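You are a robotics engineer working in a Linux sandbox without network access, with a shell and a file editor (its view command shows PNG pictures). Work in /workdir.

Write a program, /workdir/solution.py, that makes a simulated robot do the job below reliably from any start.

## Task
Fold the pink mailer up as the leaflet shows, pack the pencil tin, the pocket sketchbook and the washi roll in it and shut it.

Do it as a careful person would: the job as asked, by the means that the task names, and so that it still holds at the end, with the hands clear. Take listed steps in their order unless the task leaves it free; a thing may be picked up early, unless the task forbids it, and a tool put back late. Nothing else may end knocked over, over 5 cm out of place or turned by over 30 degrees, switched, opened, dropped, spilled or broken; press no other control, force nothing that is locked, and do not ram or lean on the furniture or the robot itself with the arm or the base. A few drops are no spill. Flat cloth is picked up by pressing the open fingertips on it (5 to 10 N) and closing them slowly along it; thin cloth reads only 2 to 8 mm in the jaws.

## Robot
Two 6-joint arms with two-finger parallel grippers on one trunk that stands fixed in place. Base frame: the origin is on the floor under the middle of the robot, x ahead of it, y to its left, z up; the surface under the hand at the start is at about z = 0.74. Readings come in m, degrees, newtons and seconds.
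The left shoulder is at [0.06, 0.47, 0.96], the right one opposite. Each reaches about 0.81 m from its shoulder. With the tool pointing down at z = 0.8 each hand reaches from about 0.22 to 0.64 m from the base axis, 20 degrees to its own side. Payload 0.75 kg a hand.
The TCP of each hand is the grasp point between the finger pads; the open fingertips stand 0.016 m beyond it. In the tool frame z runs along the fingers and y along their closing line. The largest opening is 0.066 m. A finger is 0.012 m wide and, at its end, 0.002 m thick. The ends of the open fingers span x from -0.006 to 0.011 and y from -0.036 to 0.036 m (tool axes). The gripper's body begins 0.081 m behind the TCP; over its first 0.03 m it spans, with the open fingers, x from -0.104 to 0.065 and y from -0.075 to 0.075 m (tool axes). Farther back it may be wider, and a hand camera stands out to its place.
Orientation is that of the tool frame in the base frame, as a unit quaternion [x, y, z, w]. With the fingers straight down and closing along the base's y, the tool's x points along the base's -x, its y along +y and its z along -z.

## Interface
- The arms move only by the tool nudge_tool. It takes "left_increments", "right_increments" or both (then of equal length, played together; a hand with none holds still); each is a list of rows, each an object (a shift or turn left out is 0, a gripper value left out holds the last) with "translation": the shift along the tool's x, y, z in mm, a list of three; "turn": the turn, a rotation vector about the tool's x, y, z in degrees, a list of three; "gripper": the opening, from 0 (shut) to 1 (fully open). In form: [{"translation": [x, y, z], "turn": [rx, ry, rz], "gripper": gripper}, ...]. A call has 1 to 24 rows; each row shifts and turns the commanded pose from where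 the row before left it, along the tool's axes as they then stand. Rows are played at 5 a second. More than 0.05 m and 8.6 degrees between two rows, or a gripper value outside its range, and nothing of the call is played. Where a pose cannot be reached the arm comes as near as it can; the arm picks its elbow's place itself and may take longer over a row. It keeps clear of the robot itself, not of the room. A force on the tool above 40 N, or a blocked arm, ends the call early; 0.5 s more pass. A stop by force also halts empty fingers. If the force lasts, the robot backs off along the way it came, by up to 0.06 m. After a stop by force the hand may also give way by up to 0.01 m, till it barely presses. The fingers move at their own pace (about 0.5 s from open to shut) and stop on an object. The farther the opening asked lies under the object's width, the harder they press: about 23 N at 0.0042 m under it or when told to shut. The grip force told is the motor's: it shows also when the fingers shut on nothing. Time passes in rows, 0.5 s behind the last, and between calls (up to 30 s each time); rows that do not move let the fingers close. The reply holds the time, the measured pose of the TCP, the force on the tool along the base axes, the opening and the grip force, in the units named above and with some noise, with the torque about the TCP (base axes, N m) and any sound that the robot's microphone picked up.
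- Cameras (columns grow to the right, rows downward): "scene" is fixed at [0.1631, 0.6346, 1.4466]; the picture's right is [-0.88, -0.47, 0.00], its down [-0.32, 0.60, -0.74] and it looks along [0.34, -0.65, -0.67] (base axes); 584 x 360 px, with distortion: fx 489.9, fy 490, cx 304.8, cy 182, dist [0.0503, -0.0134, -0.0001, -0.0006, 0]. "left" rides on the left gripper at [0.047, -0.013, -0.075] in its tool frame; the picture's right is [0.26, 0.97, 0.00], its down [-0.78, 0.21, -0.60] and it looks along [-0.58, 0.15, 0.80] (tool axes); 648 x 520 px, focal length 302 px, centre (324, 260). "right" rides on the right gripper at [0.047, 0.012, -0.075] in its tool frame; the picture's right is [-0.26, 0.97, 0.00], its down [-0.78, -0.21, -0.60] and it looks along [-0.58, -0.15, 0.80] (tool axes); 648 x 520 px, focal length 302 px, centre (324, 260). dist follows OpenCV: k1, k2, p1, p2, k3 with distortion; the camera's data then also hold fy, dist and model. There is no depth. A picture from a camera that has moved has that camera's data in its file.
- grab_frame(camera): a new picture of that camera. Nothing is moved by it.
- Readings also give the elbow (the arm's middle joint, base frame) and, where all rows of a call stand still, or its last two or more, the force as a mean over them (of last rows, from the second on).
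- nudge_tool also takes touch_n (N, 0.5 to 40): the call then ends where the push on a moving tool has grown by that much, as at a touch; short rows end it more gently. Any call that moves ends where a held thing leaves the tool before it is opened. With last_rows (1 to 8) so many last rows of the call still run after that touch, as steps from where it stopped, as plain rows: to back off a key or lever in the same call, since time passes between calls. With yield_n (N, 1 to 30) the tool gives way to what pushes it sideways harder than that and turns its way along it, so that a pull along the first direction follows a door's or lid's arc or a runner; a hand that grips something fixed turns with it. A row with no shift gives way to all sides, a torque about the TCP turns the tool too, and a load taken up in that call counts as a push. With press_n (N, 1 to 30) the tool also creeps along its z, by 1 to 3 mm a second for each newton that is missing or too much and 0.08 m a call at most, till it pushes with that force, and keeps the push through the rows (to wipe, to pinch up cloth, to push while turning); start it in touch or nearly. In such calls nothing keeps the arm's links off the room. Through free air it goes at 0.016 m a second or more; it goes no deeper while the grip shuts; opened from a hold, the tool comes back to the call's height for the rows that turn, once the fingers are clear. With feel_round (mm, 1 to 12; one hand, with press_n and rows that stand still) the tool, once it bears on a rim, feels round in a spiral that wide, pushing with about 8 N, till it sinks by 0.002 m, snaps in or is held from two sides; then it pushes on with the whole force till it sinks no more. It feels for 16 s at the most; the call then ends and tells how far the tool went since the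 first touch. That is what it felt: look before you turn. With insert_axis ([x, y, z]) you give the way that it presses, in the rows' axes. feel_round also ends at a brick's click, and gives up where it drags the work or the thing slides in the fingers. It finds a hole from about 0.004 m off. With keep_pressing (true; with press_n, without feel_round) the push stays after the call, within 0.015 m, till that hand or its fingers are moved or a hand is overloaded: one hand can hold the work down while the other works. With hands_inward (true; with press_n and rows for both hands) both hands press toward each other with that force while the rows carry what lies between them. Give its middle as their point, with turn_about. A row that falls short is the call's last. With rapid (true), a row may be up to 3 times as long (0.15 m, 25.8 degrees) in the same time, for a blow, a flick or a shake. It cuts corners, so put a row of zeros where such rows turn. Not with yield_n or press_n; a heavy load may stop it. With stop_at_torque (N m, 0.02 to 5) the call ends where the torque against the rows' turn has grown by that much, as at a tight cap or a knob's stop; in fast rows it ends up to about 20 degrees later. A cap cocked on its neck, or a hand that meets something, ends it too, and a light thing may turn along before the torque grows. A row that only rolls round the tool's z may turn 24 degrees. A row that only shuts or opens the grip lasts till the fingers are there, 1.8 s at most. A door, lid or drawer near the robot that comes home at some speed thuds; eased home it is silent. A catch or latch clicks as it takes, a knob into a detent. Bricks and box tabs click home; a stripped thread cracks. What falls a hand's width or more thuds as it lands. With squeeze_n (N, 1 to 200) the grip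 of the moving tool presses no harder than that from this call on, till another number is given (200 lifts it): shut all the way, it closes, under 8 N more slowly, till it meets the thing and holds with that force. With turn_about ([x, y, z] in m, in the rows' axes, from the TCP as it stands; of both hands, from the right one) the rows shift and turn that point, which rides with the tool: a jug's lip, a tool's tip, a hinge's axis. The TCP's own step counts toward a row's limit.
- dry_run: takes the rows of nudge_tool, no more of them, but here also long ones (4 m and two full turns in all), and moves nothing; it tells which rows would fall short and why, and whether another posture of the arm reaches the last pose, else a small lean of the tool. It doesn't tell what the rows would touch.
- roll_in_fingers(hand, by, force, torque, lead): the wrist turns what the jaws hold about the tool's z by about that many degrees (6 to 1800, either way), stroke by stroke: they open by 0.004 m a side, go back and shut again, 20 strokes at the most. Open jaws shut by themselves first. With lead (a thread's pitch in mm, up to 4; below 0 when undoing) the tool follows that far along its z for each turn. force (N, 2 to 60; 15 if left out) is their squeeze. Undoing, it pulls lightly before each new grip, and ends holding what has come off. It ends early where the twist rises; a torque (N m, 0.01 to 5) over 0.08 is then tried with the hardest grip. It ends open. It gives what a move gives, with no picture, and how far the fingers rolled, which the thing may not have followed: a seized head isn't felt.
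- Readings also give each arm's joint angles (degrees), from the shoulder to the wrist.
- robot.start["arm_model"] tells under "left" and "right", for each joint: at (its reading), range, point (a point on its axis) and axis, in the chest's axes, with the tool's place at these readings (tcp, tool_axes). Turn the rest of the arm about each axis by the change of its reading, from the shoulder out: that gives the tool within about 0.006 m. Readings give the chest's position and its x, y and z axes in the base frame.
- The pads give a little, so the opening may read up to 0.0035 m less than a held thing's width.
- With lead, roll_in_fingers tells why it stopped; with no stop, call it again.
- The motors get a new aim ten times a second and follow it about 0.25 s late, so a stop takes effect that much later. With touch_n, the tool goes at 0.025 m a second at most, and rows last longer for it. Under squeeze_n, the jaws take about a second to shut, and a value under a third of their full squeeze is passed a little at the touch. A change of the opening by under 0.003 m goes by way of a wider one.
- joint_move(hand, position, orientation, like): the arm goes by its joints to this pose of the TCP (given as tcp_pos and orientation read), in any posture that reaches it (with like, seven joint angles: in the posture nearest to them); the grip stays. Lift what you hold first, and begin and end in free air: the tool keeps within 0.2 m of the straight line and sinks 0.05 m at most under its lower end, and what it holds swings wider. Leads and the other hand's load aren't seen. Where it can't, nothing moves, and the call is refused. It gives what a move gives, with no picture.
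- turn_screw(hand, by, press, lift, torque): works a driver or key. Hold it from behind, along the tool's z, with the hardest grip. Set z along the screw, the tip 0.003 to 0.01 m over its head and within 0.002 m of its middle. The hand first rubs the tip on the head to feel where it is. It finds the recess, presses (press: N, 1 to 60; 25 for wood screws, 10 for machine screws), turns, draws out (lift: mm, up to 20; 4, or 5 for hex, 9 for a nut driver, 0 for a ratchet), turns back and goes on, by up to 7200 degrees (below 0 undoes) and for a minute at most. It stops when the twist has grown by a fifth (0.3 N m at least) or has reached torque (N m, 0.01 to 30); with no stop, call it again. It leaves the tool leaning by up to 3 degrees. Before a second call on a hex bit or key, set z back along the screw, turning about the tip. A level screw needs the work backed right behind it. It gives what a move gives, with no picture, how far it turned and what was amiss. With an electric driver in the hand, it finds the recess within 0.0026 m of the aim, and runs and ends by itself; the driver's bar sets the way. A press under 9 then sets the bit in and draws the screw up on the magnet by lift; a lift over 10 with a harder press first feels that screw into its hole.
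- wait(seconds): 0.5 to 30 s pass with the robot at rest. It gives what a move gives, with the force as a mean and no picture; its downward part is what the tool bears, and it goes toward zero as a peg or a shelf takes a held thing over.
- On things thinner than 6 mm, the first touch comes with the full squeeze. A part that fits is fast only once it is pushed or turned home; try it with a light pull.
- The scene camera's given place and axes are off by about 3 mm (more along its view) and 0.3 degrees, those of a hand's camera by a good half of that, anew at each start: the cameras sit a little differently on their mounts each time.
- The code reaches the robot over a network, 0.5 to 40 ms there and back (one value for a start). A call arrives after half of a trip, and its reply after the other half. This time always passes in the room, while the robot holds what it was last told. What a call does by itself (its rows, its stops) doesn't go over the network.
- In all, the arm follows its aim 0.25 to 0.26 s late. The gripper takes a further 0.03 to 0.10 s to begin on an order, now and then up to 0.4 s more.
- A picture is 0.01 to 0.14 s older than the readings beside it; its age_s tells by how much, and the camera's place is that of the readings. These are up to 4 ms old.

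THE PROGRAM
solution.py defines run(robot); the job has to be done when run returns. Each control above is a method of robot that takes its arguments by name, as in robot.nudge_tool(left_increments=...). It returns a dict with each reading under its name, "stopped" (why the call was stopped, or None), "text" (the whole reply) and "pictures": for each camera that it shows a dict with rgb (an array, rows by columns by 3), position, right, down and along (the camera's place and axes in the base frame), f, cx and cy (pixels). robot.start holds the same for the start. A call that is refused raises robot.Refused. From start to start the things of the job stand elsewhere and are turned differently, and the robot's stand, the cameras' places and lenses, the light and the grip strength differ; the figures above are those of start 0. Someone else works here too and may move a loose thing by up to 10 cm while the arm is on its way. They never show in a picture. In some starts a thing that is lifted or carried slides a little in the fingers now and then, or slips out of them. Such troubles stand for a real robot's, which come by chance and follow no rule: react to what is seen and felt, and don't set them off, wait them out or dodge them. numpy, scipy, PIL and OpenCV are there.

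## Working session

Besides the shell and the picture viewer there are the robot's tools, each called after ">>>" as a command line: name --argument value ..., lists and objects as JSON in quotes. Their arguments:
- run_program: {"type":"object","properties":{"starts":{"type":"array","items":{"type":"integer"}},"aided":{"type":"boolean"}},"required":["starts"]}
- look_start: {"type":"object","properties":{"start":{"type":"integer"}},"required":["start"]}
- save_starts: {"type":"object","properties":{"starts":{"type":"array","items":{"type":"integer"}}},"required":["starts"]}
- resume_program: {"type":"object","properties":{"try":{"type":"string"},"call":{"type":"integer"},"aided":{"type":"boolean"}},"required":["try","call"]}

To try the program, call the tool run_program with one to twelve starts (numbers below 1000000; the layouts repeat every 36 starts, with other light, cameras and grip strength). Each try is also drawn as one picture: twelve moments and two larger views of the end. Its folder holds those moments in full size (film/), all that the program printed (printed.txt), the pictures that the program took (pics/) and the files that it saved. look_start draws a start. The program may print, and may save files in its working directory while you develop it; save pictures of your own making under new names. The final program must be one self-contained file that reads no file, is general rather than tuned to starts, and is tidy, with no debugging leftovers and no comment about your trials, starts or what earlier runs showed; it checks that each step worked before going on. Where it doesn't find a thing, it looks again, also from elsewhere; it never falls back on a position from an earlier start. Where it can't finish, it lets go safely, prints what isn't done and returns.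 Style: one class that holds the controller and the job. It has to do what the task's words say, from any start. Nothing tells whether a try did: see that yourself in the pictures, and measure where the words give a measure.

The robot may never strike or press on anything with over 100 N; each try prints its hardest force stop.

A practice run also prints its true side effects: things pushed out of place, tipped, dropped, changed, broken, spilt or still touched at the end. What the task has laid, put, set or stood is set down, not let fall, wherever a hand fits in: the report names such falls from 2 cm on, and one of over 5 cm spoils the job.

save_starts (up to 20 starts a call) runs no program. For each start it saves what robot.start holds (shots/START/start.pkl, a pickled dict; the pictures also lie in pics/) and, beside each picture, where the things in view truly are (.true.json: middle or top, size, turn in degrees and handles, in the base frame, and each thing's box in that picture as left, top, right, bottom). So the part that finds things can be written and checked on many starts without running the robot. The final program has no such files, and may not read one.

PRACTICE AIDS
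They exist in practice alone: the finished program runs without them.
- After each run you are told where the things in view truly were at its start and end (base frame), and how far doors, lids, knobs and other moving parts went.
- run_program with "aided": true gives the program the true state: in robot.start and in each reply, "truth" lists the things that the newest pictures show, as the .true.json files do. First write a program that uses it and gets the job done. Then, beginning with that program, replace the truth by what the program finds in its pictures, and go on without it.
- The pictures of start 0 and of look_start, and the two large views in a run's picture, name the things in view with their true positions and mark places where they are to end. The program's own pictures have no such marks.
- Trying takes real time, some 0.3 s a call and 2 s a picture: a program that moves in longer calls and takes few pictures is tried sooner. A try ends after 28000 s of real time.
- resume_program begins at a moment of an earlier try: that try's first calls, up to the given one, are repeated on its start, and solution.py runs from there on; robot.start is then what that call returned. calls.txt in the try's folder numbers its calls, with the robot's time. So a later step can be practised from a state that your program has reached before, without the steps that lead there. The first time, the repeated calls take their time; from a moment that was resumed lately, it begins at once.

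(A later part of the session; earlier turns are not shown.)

```bash
cd /workdir; cat src/b_motion.py
```

```text
class Packer:
    """Controller and job."""

    def __init__(self, robot):
        self.robot, self.now = robot, robot.start
        self.offsets = {h: np.zeros(6) for h in HANDS}
        self.mount = {camera: np.eye(4) for camera in CAMERAS}
        self.table_colour = {camera: np.array([5.2, 0, -.09]) for camera in CAMERAS}
        self.box = np.eye(4)
        self.fold = dict.fromkeys(CREASES, 0.)
        self.ahead, self.front, self.rear = X, -np.inf, np.inf
        self.tray, self.places, self.packed, self.latched = None, {}, [], []
        self.holding = self.way_out = self.carrying = None
        self.clicks, self.cut_short = 0, set()
        self.commanded, self.goal, self.force, self.going, self.bias, self.trim, self.learning = ({} for _ in range(7))
        self.gap = dict.fromkeys(HANDS, OPEN)
        self.nips = {name: np.array([6.5 if name == 'right inner wall' else 4, 2.2]) for name in EDGES}  # outer finger: off the edge, dip
        self.take_readings(*HANDS)

    # ------------------------------------------------------------ moving

    def joints(self, hand):
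        return np.delete(np.array(self.now[f'{hand}_joint angles'], float), 2)

    def reading(self, hand):
        return frame(Rotation.from_quat(self.now[f'{hand}_orientation']).as_matrix(), np.array(self.now[f'{hand}_tcp_pos']) * 1000)

    def correction(self, hand, q, offsets):
        return forward(hand, q + offsets) @ inv(forward(hand, q))

    def pose(self, hand):
        """Where the tool truly is."""
        return self.correction(hand, self.joints(hand), self.offsets[hand]) @ self.reading(hand)

    def opening(self, hand):
        return max(0., self.now[f'{hand}_finger_gap'] * 1000)

    def here(self, hand):
        return Way(inv(self.box) @ self.goal[hand], self.gap[hand], self.box[:3, :3].T @ self.force[hand], {})

    def miss(self, hand):
        """From the fingertips' goal to where they are, in the box frame."""
        return self.box[:3, :3].T @ (apply(self.pose(hand), TIP) - apply(self.goal[hand], TIP))

    def take_readings(self, *hands):
        """At the start and after a stop the arms are commanded so that they stay where they are."""
        for hand in hands:
            q = inverse(hand, self.reading(hand))
            self.commanded[hand], self.goal[hand] = forward(hand, q - .87 * sag(hand, q)), self.pose(hand)
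            self.force[hand], self.learning[hand] = np.zeros(3), .5
            self.going[hand], self.bias[hand], self.trim[hand] = np.zeros((3, 6))

    def command(self, hand, T, force):
        """The pose to ask for so that the soft joints bring the tool to T, pushing with that force."""
        q = inverse(hand, T)
        self.going[hand] = np.clip(self.going[hand] + (q - inverse(hand, self.goal[hand])) / .12, -1, 1)
        self.goal[hand], self.force[hand] = T, force
        asked = (q - self.offsets[hand] - sag(hand, q) + self.bias[hand] + self.trim[hand]
                 + DEAD_BAND * self.going[hand] + tip_jacobian(hand, q).T @ force / STIFFNESS)
        return forward(hand, np.clip(asked, LIMITS[0] + .4, LIMITS[1] - .4))

    def recover(self, hand):
        """If a hand in free air is far from its goal, the command was cut short: goes on from where the hand is."""
        lost = norm(self.miss(hand)) > 9 or apart(self.pose(hand), self.goal[hand])[1] > 2.5
        if lost:
            self.say('RECOVER', hand, self.miss(hand), apart(self.pose(hand), self.goal[hand])[1])
            self.goal[hand] = self.pose(hand)
            self.commanded[hand] = self.command(hand, self.goal[hand], np.zeros(3))
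        return lost

    def rows(self, hand, ways, speed):
        """The rows that lead through waypoints, each with the number of the waypoint that it leads to."""
        rows = []
        for number, w in enumerate(ways):
            A, B, gap = self.goal[hand], self.box @ w.pose, self.gap[hand]
            start, end = self.force[hand], self.box[:3, :3] @ w.force
            far, turn = apart(A, B)
            swing = np.abs(inverse(hand, B) - inverse(hand, A)).max()
            n = int(np.ceil(max(far / speed * 5, turn / 7, swing / 10, .01)))
            for t in np.arange(1, n + 1) / n:
                last, asked = self.commanded[hand], self.command(hand, between(A, B, t), start + (end - start) * t)
                cuts = int(max(np.array(apart(last, asked)) / [49, 8.5])) + 1
                step = inv(last) @ between(last, asked, 1 / cuts)
                for _ in range(cuts):
                    shift = self.commanded[hand][:3, :3].T @ (asked[:3, 3] - last[:3, 3]) / cuts
                    self.commanded[hand] = self.commanded[hand] @ frame(step[:3, :3], shift)
                    wanted = gap + (w.gap - gap) * t
                    if abs(wanted - self.gap[hand]) > 3.1 or t == 1 and w.gap in (0, OPEN):
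                        self.gap[hand] = wanted
                    rows.append(({'translation': shift.tolist(), 'turn': rotvec(step[:3, :3]).tolist(),
                                  'gripper': float(np.clip(self.gap[hand] / OPEN, 0, 1))}, number))
        return rows

    def move(self, hand, ways, speed=120., rest=0, **options):
        """Plays waypoints, and then so many rows that stand still."""
        rows = self.rows(hand, ways, speed) + [({}, len(ways) - 1)] * rest
        for first in range(0, len(rows), 24):
            self.now = self.robot.nudge_tool(**{f'{hand}_increments': [row for row, _ in rows[first:first + 24]]}, **options)
            self.clicks += 'heard: click' in self.now['text']
            if self.now['stopped']:
                self.take_readings(*HANDS)
                row = re.search(r'row (\d+).*left the tool', self.now['stopped'])
                if self.carrying or not row:
                    raise Halt(self.now['stopped'])
                return self.move(hand, ways[rows[min(first + int(row[1]), len(rows)) - 1][1]:], speed, rest, **options)
            if 'out of reach' in self.now['text']:
                self.cut_short.add(hand)
                raise Halt(f'the {hand} arm fell short')

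    def remedy(self, hand, miss):
        """The small turns of the first three joints that take the fingertips back by miss."""
        J = np.radians(tip_jacobian(hand, inverse(hand, self.goal[hand]))) * (np.arange(6) < 3)
        return np.linalg.solve(J.T @ J + np.eye(6), J.T @ self.box[:3, :3] @ -miss)

    def settle(self, hand, within=1.2, tries=3, weights=(1, 1, 1)):
        """Takes out the error that the joints' friction leaves."""
        for _ in range(tries):
            miss = self.miss(hand) * weights
            if norm(miss) < within:
                return
            turns = self.remedy(hand, miss)
            turns *= np.abs(turns) > .06
            self.trim[hand] = np.clip(self.trim[hand] + .7 * turns, -.7, .7)
            self.going[hand] = np.where(turns, np.sign(turns), self.going[hand])
            self.move(hand, [self.here(hand)])

    # ------------------------------------------------------------ planning

    def reach(self, hand, poses, gap):
        """How far each of a stack of poses keeps from the joints' limits, the robot itself, the leaflet and the table."""
        q = inverse(hand, self.box @ poses)
        room = np.minimum(q - LIMITS[0], LIMITS[1] - q).min(1)
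        able = room > -25
        points = apply(self.box @ poses[able], thinned(hand_points(np.eye(4), gap), 12))
        room[able] = np.min([room[able], (points[..., ::2] - PLATFORM).max(2).min(1) - 14, self.from_leaflet(points).min(1),
                             norm(points[..., :2] - SHOULDER[hand][:2], axis=2).min(1) - 110,
                             hand_points(poses[able], gap, BODY)[..., 2].min(1) - 8], 0)
        return room

    def from_leaflet(self, points):
        height = points[..., 2] - TABLE
        return np.maximum(self.rear + .3 * height - points @ self.ahead, height - 275)

    def things(self):
        """Points of the tray and of what lies outside the box, in the box frame."""
        places = [self.tray] + [place for name, place in self.places.items() if name not in (*self.packed, self.carrying)]
        return apply(inv(self.box), np.concatenate([np.zeros((0, 3))] + [outline_points(place) for place in places if place]))

    def arm_points(self, hand, w):
        """Points of the hand and of its forearm, with a margin."""
        elbow, wrist = apply(inv(self.box), chain(hand, inverse(hand, self.box @ w.pose))[1][2:4])
        return np.r_[hand_points(w.pose, w.gap), widened(np.linspace(wrist, elbow, 12), 38)]

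    def obstacles(self):
        return np.r_[card_shell(self.fold), self.things()]

    def clearance(self, hand, ways, touched=(), floor=-np.inf):
        """The least room along a stroke; the fingers may meet the panels that they work on."""
        ways = [w for w, last in zip(ways, [None] + ways) if not last or apart(w.pose, last.pose)[0] > 2]
        poses, gap = np.array([w.pose for w in ways]), max(w.gap for w in ways)
        room = self.reach(hand, poses, gap).min()
        if room <= floor or np.abs(np.diff(inverse(hand, self.box @ poses), axis=0)).max(initial=0) > 100:
            return -np.inf
        room = min(room, hand_distance(poses, gap, self.things()).min())
        if self.holding == OTHER[hand] and room > floor:
            room = min(room, hand_distance(poses, gap, self.arm_points(self.holding, self.here(self.holding))).min() - 4)
        for w in ways[::-1]:
            if room > floor:
                fold = {**self.fold, **w.fold}
                room = min(room, hand_distance(w.pose, w.gap, card_points(fold), BODY) - 5,
                           hand_distance(w.pose, w.gap, card_points(fold, tuple(touched)), FINGERS) + 2)
        return room

    def ranked(self, hand, strokes, touched=(), enough=10.):
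        """Strokes with their room, the roomiest first; among those with enough, the earlier one."""
        rated, floor = [], -8.
        for stroke in strokes:
            room = min(enough, self.clearance(hand, stroke, touched, floor))
            if room > floor:
                rated.append((room, stroke))
                floor = max(floor, room - 6)
        return sorted(rated, key=lambda pair: -pair[0])

    def roomiest(self, hand, strokes, touched):
        rated = self.ranked(hand, strokes, touched)
        if not rated:
            raise Halt(f'the {touched[0]} is out of reach')
        self.say('room', hand, touched[0], rated[0][0])
        return rated[0][1]

    def holds(self, hand, spots):
        """Poses for pressing on the card with shut fingers, the liked ones first, and the room that each has by itself."""
        turns = [aim(pointing(90 + 90 * SIDE[hand] + turn, tilt), spin(Z, roll) @ X) for tilt, turn, roll in itertools.product(
            (24, 32, 16, 40, 8, 48), (0, 15, -15, 30, -30, 50, -50, 75, -75), range(0, 360, 30))]
        poses = np.array([way(np.array([*spot, CARD][:3]) + Z * sole(R), R).pose for spot in spots for R in turns])
        room = 3 * (LIMITS[1, 1] - 3 - inverse(hand, self.box @ poses)[:, 1])
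        for moved in poses, poses @ frame(p=-70 * Z):
            room[room > -8] = np.minimum(room[room > -8], self.reach(hand, moved[room > -8], 0))
        return poses[room > -8], room[room > -8]

    def best_hold(self, poses, room, cloud, enough=10.):
        """The first of these poses with enough room from the cloud, else the roomiest."""
        room, level = np.minimum(room, enough), apply(poses, TIP[None])[:, 0, 2].min(initial=99) + 8
        cloud, shell = [points[points[:, 2] > level] for points in (cloud, card_shell(self.fold))]
        for cell in 40, 16:
            room[room > -8] = np.minimum(room[room > -8], hand_distance(poses[room > -8], 0, thinned(cloud, cell)))
        best, fine = (-8., None), thinned(cloud, 5)
        for i in np.argsort(-room, kind='stable'):
            if room[i] <= best[0]:
                break
            w = Way(poses[i], 0., np.zeros(3), {})
            approach = np.array([drawn_back(w, far).pose for far in (15, 30, 45, 60, 75)])
            free = min(room[i], hand_distance(w.pose, 0, fine), hand_distance(approach, 0, shell).min())
            best = max(best, (free, w), key=lambda pair: pair[0])
        return best

    def route(self, hand, contacts, others, avoid):
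        """The roomiest smooth run of poses in which shut fingertips stand on the card, one for each (panel, point, fold)."""
        runs, costs, last = np.zeros((1, 0, 4, 4)), np.zeros(1), None
        for i, (name, point, fold) in enumerate(contacts):
            fold = {**self.fold, **fold}
            T = panel_poses(fold)[name]
            poses = against(name, T, point, 16)
            room = np.minimum(self.reach(hand, poses, 0), 3 * (apply(poses, SKIN[::30])[..., 2].min(1) - 2))
            if i < len(contacts) * .6:
                room = np.minimum(room, self.reach(hand, frame(p=-8 * (i == 0) * T[:3, 2]) @ poses @ frame(p=-35 * Z), 0) + 2)
            for cloud, parts, margin in ((others, slice(None), 0), (card_points(fold), BODY, 5), (card_points(fold, (name,)), FINGERS, -2)):
                poses, room = poses[room > -6], room[room > -6]
                room = np.minimum(room, hand_distance(poses, 0, cloud, parts) - margin)
            if not len(poses):
                raise Halt(f'the {name} is out of reach')
            q = inverse(hand, self.box @ poses)
            steps = costs + (((q[:, None] - (q[:, None] if last is None else last)) / [10, 10, 10, 25, 15, 25]) ** 2).sum(2)
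            runs = np.concatenate([runs[steps.argmin(1)], poses[:, None]], 1)
            costs, last = steps.min(1) + 8 * np.exp(-room / 4) - 2 * poses[:, :3, 2] @ T[:3, 2], q
            costs += np.maximum(0, 8 - hand_distance(poses, 0, avoid)) * (1 if i < len(contacts) * .6 else .2)
        return runs[costs.argmin()]

    def plan(self, hand, strokes, spots, touched=()):
        """The best pair of a stroke for one hand and a hold for the other; without spots, that one stays as it is."""
        if not spots:
            return self.roomiest(hand, strokes, touched), None
        self.let_go()
        best, holds = (-8., None, None), self.holds(OTHER[hand], spots)
        for room, stroke in self.ranked(hand, strokes, touched, 5.)[:12]:
            if room <= best[0] + 1:
                break
            swept = thinned(np.concatenate([self.arm_points(hand, w) for w in stroke]), 12)
            cloud = np.concatenate([widened(swept, 8), self.obstacles()] + [card_points({**self.fold, **w.fold}) for w in stroke])
            free, hold = self.best_hold(*holds, cloud, room)
            if free > best[0]:
                best = free, stroke, hold
        if best[1] is None:
            raise Halt('no room for the hands')
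        self.say('plan', hand, round(best[0], 1), 'hold', apply(best[2].pose, TIP), best[2].pose[:3, 2] * 100)
        return best[1:]

    def parked(self, hand):
        return Way(inv(self.box) @ frame(aim(-Z, Y), [330, -330 * SIDE[hand], 1020]), self.gap[hand], np.zeros(3), {})

    def travel(self, hand, to):
        """Goes by the joints to a waypoint in free air, round the card and the other hand."""
        def leg(a, b):
            qa, qb = inverse(hand, self.box @ a.pose), inverse(hand, self.box @ b.pose)
            n = int(max(np.abs(qb - qa).max() / 9.5, *(np.array(apart(a.pose, b.pose)) / [32, 6.6]))) + 1
            return [Way(inv(self.box) @ forward(hand, qa + (qb - qa) * t), a.gap + (b.gap - a.gap) * t, np.zeros(3), {})
                    for t in np.arange(1, n + 1) / n]

        def room(path):
            poses, gap = np.array([w.pose for w in path]), max(w.gap for w in path)
            return min(self.reach(hand, poses, gap).min() + 12, hand_distance(poses, gap, cloud).min(), hand_points(poses, gap)[..., 2].min() - 10)

        if hand in self.cut_short:
            self.cut_short.remove(hand)
            self.recover(hand)
        start = self.here(hand)
        cloud = np.r_[self.obstacles(), self.arm_points(OTHER[hand], self.here(OTHER[hand]))]
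        if self.carrying:
            cloud = thinned(widened(cloud, 22), 9)
        outward = unit(self.box[:3, :3].T @ (SHOULDER[hand] - self.box[:3, 3]) * [1, 1, 0])
        lifts = [[]] + [[Z * up + outward * out] for up, out in ((60, 10), (120, 40), (60, 90), (170, 90))]
        needed = min(14, room([start, to]) - 1)
        best = -np.inf, None
        for via, a, b in sorted(itertools.product(([], [self.parked(hand)]), lifts, lifts),
                                key=lambda r: 250 * len(r[0]) + sum(map(norm, r[1] + r[2]))):
            stops = [start] + [shifted(start, s) for s in a] + via + [shifted(to, s) for s in b] + [to]
            path = sum(map(leg, stops[:-1], stops[1:]), [])
            best = max(best, (room(path), path), key=lambda pair: pair[0])
            if best[0] >= needed:
                break
        self.say('travel', hand, round(best[0]), round(needed), len(best[1]))
        self.trim[hand] = np.zeros(6)
        self.move(hand, best[1], 200, rest=1)
        if self.recover(hand):
            self.move(hand, [to], rest=1)
        self.bias[hand] += self.learning[hand] * self.remedy(hand, np.clip(self.miss(hand), -7, 7))
        self.learning[hand] = max(.15, self.learning[hand] * .7)

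    def make_way(self, hand, ways):
        """Parks the other hand if it is free and in the way of these waypoints."""
        other = OTHER[hand]
        swept = np.concatenate([self.arm_points(hand, w) for w in ways])
        if other != self.holding and hand_distance(self.here(other).pose, self.gap[other], swept) < 39:
            self.travel(other, self.parked(other))

    def back_off(self):
        """Lets go of the card and takes both hands away from it."""
        self.carrying = None
        self.let_go()
        for hand in HANDS:
            w = self.here(hand)
            if hand_distance(w.pose, w.gap, self.obstacles()) < 12 or apply(w.pose, TIP)[2] < 40:
                w = shifted(w, 0)._replace(gap=min(OPEN, self.opening(hand) + 14))
                self.move(hand, [w], rest=2, squeeze_n=200)
                self.move(hand, [drawn_back(w, 70)], 50)

    # ------------------------------------------------------------ holding the card down

    def bear_down(self, hand, w, force, limit=33.):
        """Presses with that force, or less where the joints' friction would take the reading over the limit; gives the force."""
        self.move(hand, [shifted(w, 0), w._replace(force=-8 * Z)], 30, rest=1)
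        force = min(force, 8 + limit - norm(self.now[f'{hand}_force']))
        self.move(hand, [w._replace(force=-force * Z)])
        return force

    def hold(self, hand, w, force=14.):
        self.travel(hand, drawn_back(w, 75))
        self.move(hand, [drawn_back(w, 10)])
        self.settle(hand, 2.5, 2, (1, 1, 0))
        self.bear_down(hand, w, force)
        self.holding = hand

    def let_go(self):
        hand, ways = self.holding, self.way_out
        self.holding = self.way_out = None
        if ways:
            self.move(hand, ways[:1], 50, rest=2)
            self.move(hand, ways[1:], 70)
        elif hand:
            self.goal[hand] = self.pose(hand)
            w = self.here(hand)
            self.move(hand, [shifted(w, Z * 2), shifted(w, Z * 10)], 30)
            self.move(hand, [drawn_back(w, 75)])
```

```bash
cd /workdir; sed -n 261,530p src/c_job.py; cat dev/fake.py; cat dev/feas.py
```

```text
                R = spin(X, np.interp(lean, (20, 36), (tilt, early))) @ aim(pointing(90 + 90 * s, lean), -s * finger * X)
                point, T = self.placed(names[2], (x * s, y), fold)
                gap = np.clip((87 - s * point[0]) / np.cos(np.radians(lean)), 13, OPEN)
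                w = way(point, R, gap, finger, T[:3, 2] * (100 / (x - 146) if outer > 80 else 2), fold)
                return touching(w, apply(T, patch(names[2], x * s, y)), -T[:3, 2], finger)

            ways = list(itertools.starmap(at, stages))
            if over:
                return [shifted(ways[-1], Z * up)._replace(gap=50) for up in (100, 65, 30)] + ways[-1:]
            near = shifted(ways[0], s * 10 * X + again * 6 * Z)
            return [shifted(near, s * 30 * X + 20 * Z + again * 10 * Z), near, *ways]

        strokes = itertools.starmap(stroke, itertools.product((8, 0), (16, 8), (0, -8, 8), (s, -s)))
        ways, hold = self.plan(hand, strokes, spots, names)
        self.work(hand, ways, hold, 18)
        self.move(hand, ways[2:], 55, rest=1)
        self.fold.update(ways[-1].fold)
        self.say('rolled', self.opening(hand), self.miss(hand))
        return [shifted(w, 0) for w in ways]

    def pinch_and_press(self, hand):
        """A pinch of the rolled wall that leans to the front, and a pose for the other hand's fingertips on its ridge."""
        s, far, names = SIDE[hand], OTHER[hand], tuple(f'{hand} {part}' for part in SIDE_WALL)
        upright = aim(-Z, X * np.sign(self.here(hand).pose[0, 1]))
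        alongs = [pointing(90 - s * (90 - azimuth), tilt) for tilt in (24, 32, 16, 40) for azimuth in (-15, -30, 0, -45)]
        turns = [aim(along, np.cross(along, spin(Z, yaw) @ X)) for along in alongs for yaw in (0, 180, 25, -25, 155, 205)]
        presses = np.array([way(np.array([76 * s, y, 68.5]), R).pose for R in turns for y in (24, 36, 12)])
        room = np.min([self.reach(far, presses, 0), self.reach(far, presses @ frame(p=-45 * Z), 0),
                       hand_distance(presses, 0, card_points(self.fold), BODY) - 5,
                       hand_distance(presses, 0, card_points(self.fold, names), FINGERS) + 2], 0)
        options = []
        for tilt, y in itertools.product((32, 24, 40, 46), (0, -8, 8)):
            pinch = way(np.array([80 * s, y, 32]), spin(X, tilt) @ upright)
            free = np.minimum(room, min(8, self.clearance(hand, [pinch._replace(gap=20)], names) + 4))
            for sunk, allowed in (0, 0), (45, 6):
                apart_by = hand_distance(frame(p=-sunk * Z) @ presses[free > -6], 0, self.arm_points(hand, pinch))
                free[free > -6] = np.minimum(free[free > -6], apart_by + allowed)
            options.append((free.max(), pinch, Way(presses[free.argmax()], 0., np.zeros(3), {})))
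        free, pinch, press = max(options, key=lambda option: option[0])
        if free <= -6:
            raise Halt(f'no room to press the {names[1]}')
        self.say('seat', free, apply(pinch.pose, TIP), pinch.pose[:3, 2] * 100, apply(press.pose, TIP), press.pose[:3, 2] * 100, press.pose[:3, 0] * 100)
        return pinch, press

    def press_home(self, hand, w):
        """Presses on a ridge ever harder, and then a little to either side of it, till a tab clicks."""
        clicks, along = self.clicks, -SIDE[hand] * X
        self.travel(hand, shifted(w, 12 * Z - 60 * w.pose[:3, 2]))
        for off in 0, -3, 3:
            over = shifted(w, Z * 9 + along * off)
            self.move(hand, [over], 50)
            self.settle(hand, 1.2, 3, (1, .3, 0))
            for force in range(6, 36, 5):
                self.move(hand, [shifted(over, -10 * Z)._replace(force=force * (.2 * along - Z))], 25, rest=1)
                if norm(self.now[f'{hand}_force']) > (14 if self.clicks > clicks else 27) or self.miss(hand)[2] < -7:
                    break
            self.say('seated', off, force, norm(self.now[f'{hand}_force']), self.miss(hand))
            self.move(hand, [over], 40)
            if self.clicks > clicks:
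                break
        self.move(hand, [shifted(w, 12 * Z - 60 * w.pose[:3, 2])])

    def seat(self, hand):
        """Pinches the rolled wall, which brings its tab over the slot, while the other hand presses it home."""
        clicks, (pinch, press) = self.clicks, self.pinch_and_press(hand)
        self.move(hand, [shifted(pinch, -SIDE[hand] * 5 * X)._replace(gap=22)], 40)
        self.move(hand, [pinch], 10, rest=4, squeeze_n=22)
        self.say('pinched', self.opening(hand), self.miss(hand))
        pinched = 6.5 < self.opening(hand) < 12
        if pinched:
            self.let_go()
            self.move(hand, [pinch], rest=2, squeeze_n=3)
            self.say('released', self.opening(hand), self.miss(hand))
            self.press_home(OTHER[hand], shifted(press, X * self.miss(hand)[0]))
        self.move(hand, [pinch._replace(gap=26)], rest=2, squeeze_n=200)
        if self.clicks > clicks:
            self.latched.append(hand)
            self.fold.update(zip([f'{hand} {part}' for part in SIDE_WALL], (90, 86, 94, 90, 90)))
            self.move(hand, [shifted(pinch, -60 * pinch.pose[:3, 2])._replace(gap=26)])
        elif pinched:
            self.travel(OTHER[hand], self.parked(OTHER[hand]))

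    def from_side(self, hand, T, slant, finger):
        """The tool's axes for fingers that come from the side and close across a panel that lies at T."""
        return T[:3, :3] @ aim(spin(Z, slant * SIDE[hand]) @ X * -SIDE[hand], Z * finger)

    def hold_lid(self, hand):
        """Pinches the lid from the side, across its flat wing."""
        s, name, T = SIDE[hand], f'{hand} lid wing', panel_poses(self.fold)['lid']
        self.let_go()

        def stroke(slant, finger):
            R = self.from_side(hand, T, slant, finger)
            grip = way(apply(T, [52 * s, 160, CARD / 2]), R, 56)
            return [shifted(grip, -far * R[:, 2]) for far in (125, 90, 45, 0)]

        ways = self.roomiest(hand, itertools.starmap(stroke, itertools.product((12, 0, 24), (1, -1))), [name, 'lid'])
        self.work(hand, ways)
        self.move(hand, ways[2:], 80)
        self.move(hand, [ways[-1]._replace(gap=0)], rest=4)
        self.say('lid held', self.opening(hand), self.miss(hand))
        self.holding, self.way_out, self.fold[name] = hand, ways[::-1], 0.

    def bend(self, hand, crease, name, ys, top, spots=()):
        """Pinches a panel from the side and turns it round a crease."""
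        s, start, rest = SIDE[hand], self.fold[crease], top * KEEPS - 8

        def stroke(slant, y, finger):
            def at(a, gap=0, back=0):
                T = panel_poses({**self.fold, crease: a})[name]
                R = self.from_side(hand, T, slant, finger)
                return way(apply(T, [50 * s, y, CARD / 2]) - back * R[:, 2], R, gap, fold={crease: a})

            clear = 28 if name == 'tuck flap' else 85
            return [at(start, 44, clear + 40), at(start, 44, clear), at(start, 44), *map(at, np.linspace(start, top, 10)),
                    *map(at, np.linspace(top, rest, 5)), at(rest, 36), at(rest, 36, clear + 30)]

        strokes = itertools.starmap(stroke, itertools.product((0, 12, -12, 24, 36), ys, (1, -1)))
        ways, hold = self.plan(hand, strokes, spots, [name, 'lid', f'{hand} lid wing'])
        self.work(hand, ways, hold, 18)
        self.move(hand, ways[2:3], 60)
        self.move(hand, ways[3:4], rest=5, squeeze_n=14)
        self.say('pinched', self.opening(hand), self.miss(hand))
        self.move(hand, ways[4:13], 80, rest=2)
        self.say('bent', self.opening(hand), self.miss(hand))
        self.move(hand, ways[13:-2], 80)
        self.move(hand, ways[-2:-1], rest=2, squeeze_n=200)
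        self.move(hand, ways[-1:])
        self.fold.update(ways[-1].fold)

    def fold_wing(self, hand):
        """One finger takes the wing round while the other goes behind the lid; then the two press it flat and hold the lid."""
        s, name, T = SIDE[hand], f'{hand} lid wing', panel_poses(self.fold)['lid']

        def stroke(slant, finger):
            R = self.from_side(hand, T, slant, finger)

            def at(x, z, a, gap=46, load=0):
                force = T[:3, :3] @ spin(Y, -s * a) @ Z * load
                return way(apply(T, [s * (72 + x), 168 + max(0, x - 10) * np.tan(np.radians(slant)), z]), R, gap, finger, force, {name: a})

            arc = [at(38 * np.cos(np.radians(a)), 38 * np.sin(np.radians(a)), a, load=1.3 * (a > 0)) for a in np.linspace(-25, 90, 7)]
            return [at(105, -18, 0), at(66, -18, 0), *arc, at(-26, 36, 126, load=1.7), at(-44, 34, 142, 42, 1.5),
                    at(-54, 21, 157, 25), at(-59, 10, 170, 0),
                    at(-56, 21, 157, 25), at(-52, 40, 132), at(-44, 61, 102, OPEN), at(10, 61, 102, OPEN), at(70, 61, 102, OPEN)]

        strokes = itertools.starmap(stroke, itertools.product((12, 0, 24), (1, -1)))
        ways = self.roomiest(hand, strokes, [name, 'lid'])
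        self.work(hand, ways)
        self.move(hand, ways[2:-7], 70)
        self.move(hand, ways[-7:-5], 30, rest=3)
        self.say('wing pressed', self.opening(hand), self.miss(hand))
        self.let_go()
        self.fold.update(ways[-1].fold)
        self.holding, self.way_out = hand, ways[-5:]

    def lower_lid(self, hand, to=68):
        """Draws the lid forward from behind with shut fingers, so that its wings enter the box."""
        s, start = SIDE[hand], self.fold['lid']

        def stroke(x, lean, roll):
            def at(a):
                fold = {'lid': a, 'back wall': np.interp(a, (-30, 20), (self.fold['back wall'], 90))}
                corner, T = self.placed('lid', (x * s, 214.4), fold)
                R = aim(spin(Y, lean * s) @ -Z, spin(Z, roll) @ X)
                down = unit(R[:, 2] * np.interp(a, (0, 20), (1, 0)) - T[:3, 1] * np.interp(a, (0, 20), (0, 1)))
                return touching(way(corner + down * 30, R, force=T[:3, 2], fold=fold), apply(T, patch('lid', x * s, 198)),
                                unit(Y * np.interp(a, (0, 20), (1, 0)) - T[:3, 2] * np.interp(a, (0, 20), (0, 1))))

            ways = list(map(at, np.linspace(start, to, int((to - start) / 12) + 2)))
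            near, back = shifted(ways[0], 10 * Y), [shifted(at(a), 0) for a in np.linspace(to, to - 40, 4)[1:]]
            return [shifted(near, -125 * near.pose[:3, 2]), shifted(near, -45 * near.pose[:3, 2]), near, *ways, *back, shifted(back[-1], 70 * Z)]

        strokes = itertools.starmap(stroke, itertools.product((25, 40), (16, 24, 32, 8), (90, 270, 0, 180)))
        ways, hold = self.plan(hand, strokes, [(-82 * s, y, 66) for y in (0, -20)], LID)
        self.work(hand, ways, hold, 18)
        self.move(hand, ways[2:-4], 60, rest=1)
        self.say('lowered', self.miss(hand))
        self.move(hand, ways[-4:], 50)
        self.fold.update({'lid': 21., 'back wall': 90.})

    def tuck(self, hand):
        """Two fingers straddle the lid's front edge, bend the flap in behind the front wall and bring the lid down."""
        s, lid, flap = SIDE[hand], self.fold['lid'], self.fold['tuck flap']
        stages = [*np.linspace((lid, flap), (50, 121), 6), (60, 120), (69, 116), (73, 104, 14, 42), (75, 100, 8)]
        if lid > 62:
            stages = [(lid - 4, flap, 8), (lid, flap, 8)]
        stages += [(max(lid, 82), 96, 8), (91, 90, 16)]

        def stroke(x, lean, finger):
            def at(lid, flap, tilt=None, gap=OPEN):
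                fold = {'lid': lid, 'tuck flap': flap, 'back wall': 90}
                rear, front = self.placed('lid', (x * s, 177), fold)[0], self.placed('tuck flap', (x * s, 247), fold)[0]
                across, gap = (unit(rear - front), norm(rear - front)) if tilt is None else (spin(X, tilt) @ Y, gap)
                R = aim(spin(across, lean * s) @ np.cross(across, X), across * finger)
                return way(rear + R[:, 2] * -5.5 * np.sin(np.radians(lean)), R, gap, finger, -Z * np.clip(lid / 5 - 12, 0, 3), fold)

            ways = list(itertools.starmap(at, stages))
            return [drawn_back(ways[0], 65), shifted(ways[0], -14 * ways[0].pose[:3, 2]), *ways]

        strokes = itertools.starmap(stroke, itertools.product((20, 35), (8, 16, 24, 0), (1, -1)))
        ways, hold = self.plan(hand, strokes, [] if self.holding else [(-82 * s, y, 66) for y in (0, -20)], LID)
        self.work(hand, ways, hold, 18)
        self.move(hand, ways[2:-4], 40)
        self.move(hand, ways[-4:], 15)
        self.press_shut(hand, ways[-1])

    def press_shut(self, hand, w):
        """With one fingertip on the lid and the other before the front wall, draws the walls upright so that the flap wedges."""
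        closed = shifted(w, 9.5 * Y + 3 * Z)._replace(gap=40, force=-12 * Z)
        self.move(hand, [w._replace(force=-10 * Z)], 30, rest=1)
        self.say('on lid', self.miss(hand))
        self.move(hand, [closed], 8, rest=4, squeeze_n=8)
        self.say('shut', self.opening(hand), self.miss(hand))
        self.move(hand, [shifted(closed, 2 * Z)._replace(gap=56), shifted(closed, 14 * Z)._replace(gap=56)], 15, squeeze_n=200)
        self.move(hand, [drawn_back(closed, 70)._replace(gap=56)])
        self.fold.update({'front wall': 90., 'back wall': 90., 'lid': 91., 'tuck flap': 88.})

    # ------------------------------------------------------------ packing

    def pack(self, name):
        """Takes a thing from where it was seen and sets it down at its spot in the box."""
        hand, (pose, size) = 'left', self.places[name]
        here, there, gap = inv(self.box) @ pose, frame(p=[*THINGS[name].spot, CARD]), size[0] + 7
        turns = range(0, 360, 30 if size[0] == size[1] else 180)
        self.carrying = name

        def stroke(T, R, heights, gap):
            low = way(apply(T, Z * (3.5 + sole(R, OPEN))), T[:3, :3] @ R, gap)
            return [shifted(low, -far * low.pose[:3, 2]) for far in heights]

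        options = []
        for tilt in 0, 10, -10, 20, -20, 30, -30:
            R = aim(pointing(90, tilt), X)
            picks = [stroke(here @ frame(spin(Z, turn)), R, (90, 28, 0), min(OPEN, gap + 15)) for turn in turns]
            puts = [stroke(there @ frame(spin(Z, turn)), R, (115, 28, 0), gap) for turn in (0, 180)]
            picks, puts = [self.ranked(hand, strokes, enough=6.)[:1] for strokes in (picks, puts)]
            options += [(min(pick[0], put[0]), pick[1], put[1]) for pick in picks for put in puts]
        self.carrying = None
        if not options:
            raise Halt(f'the {name} is out of reach')
        room, pick, put = max(options, key=lambda option: option[0])
        self.say('pack', name, room, pick[0].pose[:3, 2] * 100, put[0].pose[:3, 2] * 100)
        self.make_way(hand, pick + put)
        self.travel(hand, pick[0])
        misfit, place = find_thing(self.shot(hand), name, self.floor)
        self.say('again', misfit, place and place.pose[:3, 3] - pose[:3, 3])
        if misfit > 30 or norm(place.pose[:3, 3] - pose[:3, 3]) > 8:
            raise Halt(f'the {name} has moved')
        self.move(hand, pick[1:2])
        self.settle(hand, 1.5, 2)
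        self.move(hand, pick[2:], 40)
        self.settle(hand, 1.5, 1, (0, 0, 1))
        self.move(hand, [pick[2]._replace(gap=0)], rest=5, squeeze_n=18)
        self.say('gripped', self.opening(hand), self.miss(hand))
        if abs(self.opening(hand) + 1.5 - size[0]) > 4:
            raise Halt(f'the {name} is not in the fingers')
        self.carrying, off = name, (self.miss(hand)[2] + .5) * Z
        self.move(hand, [shifted(pick[2], 30 * Z)._replace(gap=0), pick[0]._replace(gap=0)], 80)
        self.travel(hand, put[0]._replace(gap=0))
        self.move(hand, [put[1]._replace(gap=0)], 80)
        self.settle(hand, 1.2, 3)
        self.move(hand, [shifted(put[2], off)._replace(gap=0, force=-2 * Z)], 30, rest=1)
        self.say('put', self.opening(hand), self.miss(hand))
        self.carrying, self.places[name] = None, Place(self.box @ there, size)
        self.move(hand, [shifted(put[2], off)], rest=3, squeeze_n=200)
        self.move(hand, put[1::-1], 60)
import sys; sys.path.insert(0,'/workdir/dev')
from harness import *
class FakeRobot:
    def __init__(s,n=29):
        s.start=pickle.load(open(f'/workdir/shots/{n}/start.pkl','rb')); s.o={k:v for k,v in s.start.items() if k not in('pictures','truth','text')}; s.o['stopped']=None; s.o['text']=''; s.calls=0; s.rows=0
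        s.T={h:frame(Rotation.from_quat(s.o[h+'_orientation']).as_matrix(),np.array(s.o[h+'_tcp_pos'])*1000) for h in HANDS}
    def nudge_tool(s,**a):
        s.calls+=1
        for h in HANDS:
            for r in a.get(h+'_increments',[]):
                s.rows+=1
                assert norm(r.get('translation',[0,0,0]))<=50 and norm(r.get('turn',[0,0,0]))<=8.6
                s.T[h]=s.T[h]@frame(spin(r.get('turn',[0,0,0]),1),r.get('translation',[0,0,0]))
                if 'gripper' in r: s.o[h+'_finger_gap']=max(r['gripper']*.066,.06*('squeeze_n' in a))
            q=inverse(h,s.T[h]); s.o[h+'_joint angles']=np.insert(q,2,0); s.o[h+'_tcp_pos']=s.T[h][:3,3]/1000; s.o[h+'_orientation']=Rotation.from_matrix(s.T[h][:3,:3]).as_quat()
        return dict(s.o)
    def wait(s,seconds): return dict(s.o)
class Off(Packer):
    quiet=('braced','lid','rolled','released','press','pinched','closed','carried','pressed','slid','travel','tool')
    def __init__(s,box,**fold):
        super().__init__(FakeRobot()); s.box=box; s.t=time.time()
        s.bias={h:np.zeros(6) for h in HANDS}
        s.set(**fold)
    def set(s,**fold):
        for k in CREASES:
            if ab(k) in fold: s.fold[k]=float(fold[ab(k)])
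    def say(s,*a):
        if isinstance(a[0],list): return
        if a[0]=='travel' and a[2]<5 or a[0] not in s.quiet: print(*[round(float(x),1) if isinstance(x,float) else x for x in a],f'({time.time()-s.t:.1f}s)'); s.t=time.time()
    def peek(s,*a): return ''
    def miss(s,h): return np.zeros(3)
    def explain(s,hand,ways,touched):
        out=[]
        for w in ways:
            fold={**s.fold,**w.fold}; P=panel_poses(fold); q=inverse(hand,s.box@w.pose)
            t=[(s.reach(hand,w.pose[None],w.gap)[0],'reach%s'%np.minimum(q-LIMITS[0],LIMITS[1]-q).argmin())]
            if s.holding==OTHER[hand]: t.append((hand_distance(w.pose,w.gap,s.arm_points(s.holding,s.here(s.holding)))-4,'hand'))
            for n in CREASES:
                c=apply(P[n],panel_points(n)); c=c[c[:,2]>5]
                t.append((hand_distance(w.pose,w.gap,c,BODY)-5,'B'+ab(n)))
                if n not in touched: t.append((hand_distance(w.pose,w.gap,c,FINGERS)+2,'F'+ab(n)))
            out.append('%.0f:%s'%min(t))
        print('   ',' '.join(out),ways[1].pose[:3,2].round(2)*100,ways[-2].pose[:3,2].round(2)*100,ways[1].pose[:3,0].round(1))
    def roomiest(s,hand,strokes,touched):
        strokes=list(strokes)
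        try: w=super().roomiest(hand,strokes,touched)
        except Halt:
            s.explain(hand,max(strokes,key=lambda k:s.clearance(hand,k,touched)),touched); raise
        if s.clearance(hand,w,touched)<3: s.explain(hand,w,touched)
        return w
from fake import *
import multiprocessing as mp
class F(Off):
    def say(s,*a):
        if a[0]=='room': s.rooms.append(a[3])
        if a[0]=='plan': s.rooms.append(a[2])
        if a[0] in('hold','seat'): s.rooms.append(a[1])
        if a[0]=='nip': s.rooms.append(a[2])
    def explain(s,*a): pass
    def mark(s): pass
    def travel(s,hand,to): s.goal[hand]=s.box@to.pose; s.gap[hand]=to.gap
    def move(s,h,w,*a,**k): s.goal[h]=s.box@w[-1].pose; s.gap[h]=w[-1].gap
    def settle(s,*a): pass
    def opening(s,h): return 60
    def route(s,hand,*a):
        r=super().route(hand,*a); s.rooms.append(s.reach(hand,r,0).min()); return r
P=dict(LIW=20,RIW=20,RLW=18)
E=dict(P,FW=57,BW=57,LFE=85,LBE=85,RFE=85,RBE=85)
def left(s):
    s.brace('right','front'); s.set(FW=72); s.brace('right','back'); s.set(BW=70); s.brace('right',*ENDS); s.open_lid('left',-100); s.set(L=-45)
    s.roll_over('left',()); s.pinch_and_press('left')
def right(s):
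    s.lift('right','right outer wall','right inner wall',[(214,-20)],100,[(-81,0,66)],1.5,16); s.set(ROW=48,RWT=3)
    s.roll_over('right',[(-81,y,66) for y in (0,-20,20)]); s.pinch_and_press('right')
def lid(s):
    s.hold_lid('left'); s.bend('right','tuck flap','tuck flap',[243],140); s.fold_wing('right'); s.fold_wing('left')
def close(s):
    s.lower_lid('right'); s.set(L=21); s.tuck('right')
LW=dict(E,FW=83,BW=83,L=-45,LOW=90,LWT=84,LIW=96,LFE=90,LBE=90,RFE=90,RBE=90)
RW=dict(LW,ROW=90,RWT=80,RIW=100)
ST={'nipL':({},lambda s:s.start('left inner wall')),
 'nipR':({},lambda s:s.start('right inner wall')),
 'nipW':({},lambda s:s.start('right lid wing')),
 'back1':(P,lambda s:s.lift('right','back wall','right lid wing',[(103,196.5)],108,[(-20,0),(-40,0),(-60,0),(-60,-25)],1.5)),
 'nipF':(dict(P,BW=66),lambda s:s.start('front wall')),
 'front':(dict(P,BW=66,FW=16),lambda s:s.lift('right','front wall','front wall',[(24,-114.3),(44,-114.3),(62,-114.3)],144,[(-25,30),(-45,30),(-60,25),(-100,20)],3,22)),
 'back2':(dict(P,BW=40,L=2),lambda s:s.bend_back_wall()),
 **{'ear'+h[0]+e[0]:(dict(P,BW=57 if h=='right' else 67,L=6,RLW=26,FW=62 if h=='right' else 72),lambda s,h=h,e=e:s.swing(h,e)) for h in HANDS for e in('front','back')},
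 'over':(dict(E,LOW=89,LWT=70,LIW=106,L=-45,FW=88,BW=88),lambda s:s.roll_over('left',())),
 'liftL':(E,lambda s:s.lift('left','left outer wall','left inner wall',[(-214,-20)],100,[(20,0),(40,0),(0,0)],1.5,16)),'left':(dict(E,LOW=48,LWT=3),left),'again':(dict(E,LOW=50,LWT=30,LIW=70,L=-45,FW=88,BW=88),lambda s:s.roll_over('left',())),'right':(LW,right),'lid':(RW,lid),'close':(dict(RW,LLW=95,RLW=90,TF=70),close)}
def one(a):
    name,p=a; s=F(planar(*p[:3]),**ST[name][0]); s.rear=(*p,np.inf)[3]; s.rooms=[]; t=time.time()
    try: ST[name][1](s); e=''
    except Halt as x: e='X'
    return ','.join('%.0f'%r for r in s.rooms)+e, time.time()-t
if __name__=='__main__':
    names=sys.argv[1].split(','); poses=eval(sys.argv[2])
    with mp.Pool(2) as pool: R=pool.map(one,[(n,p) for p in poses for n in names],1)
    print(names,['%.1f'%np.mean([r[1] for r in R[i::len(names)]]) for i in range(len(names))])
    for i,p in enumerate(poses): print(*p,':',' | '.join(r[0] for r in R[i*len(names):][:len(names)]))
```

```bash
cd /workdir; cat dev/harness.py; ./f 111_start9 | tail -22; cat r
```

```text
import sys, pickle, traceback, time, os, glob
sys.path.insert(0, '/workdir/dev')
PARTS = sorted(f for f in os.listdir('/workdir/src') if f.endswith('.py'))
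SOURCE = '\n'.join(open('/workdir/src/' + f).read() for f in PARTS)
open(f'/tmp/joined{os.getpid()}.py', 'w').write(SOURCE); os.replace(f'/tmp/joined{os.getpid()}.py', '/tmp/joined.py')
exec(compile(SOURCE, '/tmp/joined.py', 'exec'))
cv2.setNumThreads(1)
np.set_printoptions(precision=1, suppress=True, linewidth=200)
def ab(k): return ''.join(w[0] for w in k.split()).upper()
def mm(T): T = T.copy(); T[:3, 3] *= 1000; return T

class Counting:
    def __init__(s, robot, dev): s.r, s.dev, s.start, s.Refused = robot, dev, robot.start, getattr(robot, 'Refused', Exception)
    def __getattr__(s, k):
        def call(**a):
            o = getattr(s.r, k)(**a); d = s.dev; d.n += 1
            for l in o.get('text', '').split('\n'):
                if k != 'grab_frame' and (':' not in l[:22] and 'joints allow' not in l and 'stopped' not in l or 'sound' in l or 'heard' in l): d.say('NOTE', l[:160])
            if o.get('stopped'): d.say('STOP', o['stopped'][11:85])
            if k != 'grab_frame':
                d.now = o
                for h in HANDS:
                    if h + '_increments' in a: d.say('.', h[0], len(a[h + '_increments']), 'F', np.array(o[h + '_force']), 'ask', d.force[h], 'tip', apply(inv(d.box) @ d.pose(h), TIP), 'miss', d.miss(h), 'gap', d.opening(h), 'bias', d.bias[h][:3])
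            else:
                t = {t['name'].replace('pink mailer ', ''): t for t in o.get('truth', [])}
                d.truth = t if a['camera'] == 'scene' else {**d.truth, **t}
                pic = dict(o['pictures'][a['camera']]); pic['rgb'] = cv2.imencode('.png', pic['rgb'])[1]
                pickle.dump(dict(n=d.n, cam=a['camera'], pic=pic, truth=t, state=d.state(),
                                 now={k: v for k, v in d.now.items() if k not in ('pictures', 'truth', 'text')}), d.log); d.log.flush()
            return o
        return call

def true_state(truth, fold):
    fold = {**fold, **{k: t['now'] for k, t in truth.items() if k in CREASES}}
    m = truth.get('pink mailer')
    if not m: return fold, None
    A, B, yaw = [[0, 0]], [np.array(m['centre'][:2]) * 1000], m['yaw']
    for k, t in truth.items():
        if k in CREASES and PANELS[k].parent == 'base':
            A.append(PANELS[k].hinge[:2]); B.append(np.array(t['pivot'][:2]) * 1000)
    A, B = np.array(A), np.array(B); a, b = A - A.mean(0), B - B.mean(0)
    if len(A) > 3: yaw += np.clip(wrap(np.degrees(np.arctan2((a[:, 0] * b[:, 1] - a[:, 1] * b[:, 0]).sum(), (a * b).sum())) - yaw), -.5, .5)
    return fold, planar(*(B.mean(0) - spin(Z, yaw)[:2, :2] @ A.mean(0)), yaw)

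class Dev(Packer):
    def __init__(s, robot, resume=None):
        s.n, s.log, s.f, s.t0, s.truth, s.stage, s.O = 0, open('log.pkls', 'wb'), open('out.txt', 'w', buffering=1), time.time(), {}, 0, np.eye(4)
        super().__init__(Counting(robot, s))
        if resume: s.__dict__.update(pickle.load(open(glob.glob(f'/workdir/runs/{resume[0]}*')[0] + f'/state{resume[1]}.pkl', 'rb')))
    def raw_shot(s, camera, picture=None):
        return develop(camera, picture, s.joints(camera) if camera in HANDS else None, s.table_colour[camera]) if picture else super().raw_shot(camera)
    def state(s): return {k: v for k, v in s.__dict__.items() if k not in ('robot', 'now', 'log', 'f', 't0', 'truth', 'seen')}
    watch = ('braced', 'rolled', 'seated', 'released', 'wing pressed', 'lid held', 'bent', 'lowered', 'on lid', 'shut')
    def say(s, *a):
        if a[0] in s.watch and 'truth' in s.robot.start and (a[0] != 'press' or a[2] in (6, 16, 26)): a += (s.angles(a[0]),)
        s.tell(*a)
    def angles(s, what):
        s.peek(); keys = 'FW BW LOW LWT LIW LFE LBE' if not s.latched else 'FW BW ROW RWT RIW RFE RBE' if len(s.latched) < 2 else 'FW BW L TF LLW RLW'
        return ' '.join(f'{ab(k)}={t["now"]:.0f}' for k, t in s.truth.items() if k in CREASES and ab(k) in keys.split())
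    def tell(s, *a): print(s.n, *[round(float(x), 1) if isinstance(x, float) else str(x)[:40] if isinstance(x, Halt) and 'stopped' in str(x) else x for x in a], file=s.f)
    def mark(s, name=''):
        pickle.dump(s.state(), open(f'state{s.n}.pkl', 'wb')); s.say('MARK', name or '', f'{time.time() - s.t0:.0f}s cpu{time.process_time():.0f}')
    def peek(s, *cams):
        s.truth = {}
        for c in cams or ['scene']: s.robot.grab_frame(camera=c)
        fold, box = true_state(s.truth, s.fold)
        D = inv(s.box) @ s.O @ box if box is not None else np.eye(4)
        return ' '.join(f'{ab(k)}={v:.0f}' for k, v in fold.items() if abs(v - s.fold[k]) > 1.4) + f' | {D[0, 3]:.0f} {D[1, 3]:.0f} {heading(D[:, 0]):.1f} t{s.truth.get("pink mailer", {}).get("tilt")}'
    def survey(s, shots):
        super().survey(shots)
        _, box = true_state({t['name'].replace('pink mailer ', ''): t for t in s.robot.start.get('truth', [])}, s.fold)
        if box is not None: s.O = s.box @ inv(box); s.say('frame', s.box[:2, 3] - box[:2, 3], heading(s.O[:, 0]))
        s.say('survey', heading(s.ahead), s.front, s.rear, s.tray.pose[:2, 3], heading(s.tray.pose[:, 0]))
    def checked(s, fit, moved):
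        fold, box = true_state(s.truth, fit.fold)
        a, n = sum(fit.found.values()); D = inv(s.box) @ fit.box
        text = ' '.join(f'{ab(k)}={v:.0f}' + (f'(!{fold[k]:.0f})' if abs(v - fold[k]) > 3 else '') for k, v in fit.fold.items()
                        if k in moved or abs(v - s.fold[k]) > 3 or abs(v - fold[k]) > 3)
        if box is not None:
            E = inv(s.O @ box) @ fit.box; text += f' err {E[0, 3]:.1f} {E[1, 3]:.1f} {heading(E[:, 0]):.1f}' + (f' TILT {s.truth["pink mailer"]["tilt"]}' if s.truth['pink mailer']['tilt'] > 1 else '')
        s.say('LOOK', f'{a:.0f}/{n:.0f} ({fit.box[0, 3]:.0f},{fit.box[1, 3]:.0f},{heading(fit.box[:, 0]):.0f}) d({D[0, 3]:.0f},{D[1, 3]:.0f},{heading(D[:, 0]):.0f})', text)
    def go(s, last=8):
        for s.stage, (name, step) in list(enumerate(s.steps()))[s.stage:last]:
            s.mark('STAGE ' + name); s.persist(step)
        s.stage += 1; s.say('FINISHED'); s.withdraw()

def dev(resume=None, cls=None):
    def deco(f):
        def run(robot):
            d = (cls or Dev)(robot, resume)
            try: f(d)
            except Halt as e: d.say('HALT', e)
            except Exception: d.say('\n'.join(l[:150] for l in traceback.format_exc().split('\n') if '^^' not in l)[-700:])
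            d.mark('end')
        return run
    return deco

def read_log(run):
    f, out = open(glob.glob(f'/workdir/runs/{run}*')[0] + '/log.pkls', 'rb'), []
    try:
        while True: out.append(pickle.load(f))
    except (EOFError, pickle.UnpicklingError): return out
def picture(e): return dict(e['pic'], rgb=cv2.imdecode(e['pic']['rgb'], 1))

class Stepping(Dev):
    cams = ('scene',)
    def press_through(s, hand, ways, hold, force, back):
        s.work(hand, ways, hold, force)
        for w in ways[2:]:
            s.move(hand, [w], 70); s.fold.update(w.fold)
            s.say('W', {ab(k): round(v) for k, v in w.fold.items()}, round(w.gap), round(s.opening(hand)), s.miss(hand), s.peek(*[hand if c == 'hand' else c for c in s.cams]))

class Steps(Dev):
    step = False
    def move(s, hand, ways, *a, **k):
        if not s.step: return super().move(hand, ways, *a, **k)
        for i, w in enumerate(ways):
            super().move(hand, [w], *a, **(k if i == len(ways) - 1 else {x: v for x, v in k.items() if x != 'rest'}))
            s.tell('W', hand[0], *[round(v) for v in w.fold.values()][:3], 'gap', round(w.gap), s.opening(hand), 'tip', apply(w.pose, TIP), s.miss(hand), s.angles(''))
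    def travel(s, *a):
        st, s.step = s.step, False; super().travel(*a); s.step = st
243 TROUBLE the right back ear is out of reach
248 (372,-118,-89) d(-0,-0,-0) BW=58 RBE=-4
248 TROUBLE the right back ear is out of reach
253 (372,-118,-89) d(0,0,0) BW=59 RBE=-4
253 AGAIN folding the right back ear: the right back ear is out of reach
258 (372,-118,-89) d(0,0,0)
258 TROUBLE the right back ear is out of reach
263 (372,-118,-89) d(-0,0,-0) BW=58 RBE=-4
263 TROUBLE the right back ear is out of reach
268 (372,-118,-89) d(-0,-0,0) BW=58 RBE=-4
268 TROUBLE the right back ear is out of reach
273 (372,-118,-89) d(0,0,0) BW=58 RBE=-4
273 AGAIN folding the right back ear: the right back ear is out of reach
278 (372,-118,-89) d(-0,0,-0)
278 TROUBLE the right back ear is out of reach
283 (372,-118,-89) d(0,0,-0) BW=58 RBE=-4
283 TROUBLE the right back ear is out of reach
288 (372,-118,-89) d(0,-0,0) BW=58 RBE=-4
288 TROUBLE the right back ear is out of reach
293 (372,-118,-89) d(0,0,-0) BW=58 RBE=-4
293 AGAIN folding the right back ear: the right back ear is out of reach
293 HALT folding the right back ear: the right back ear is out of reach
#!/bin/bash
# r run call [code] : solution.py that resumes there
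cat > /workdir/solution.py <<F
import sys; sys.path.insert(0,'/workdir/dev')
from harness import *
def job(s):
    ${3:-s.go(8)}
run=dev(('$1',$2)${4:+,$4})(job)
F
```

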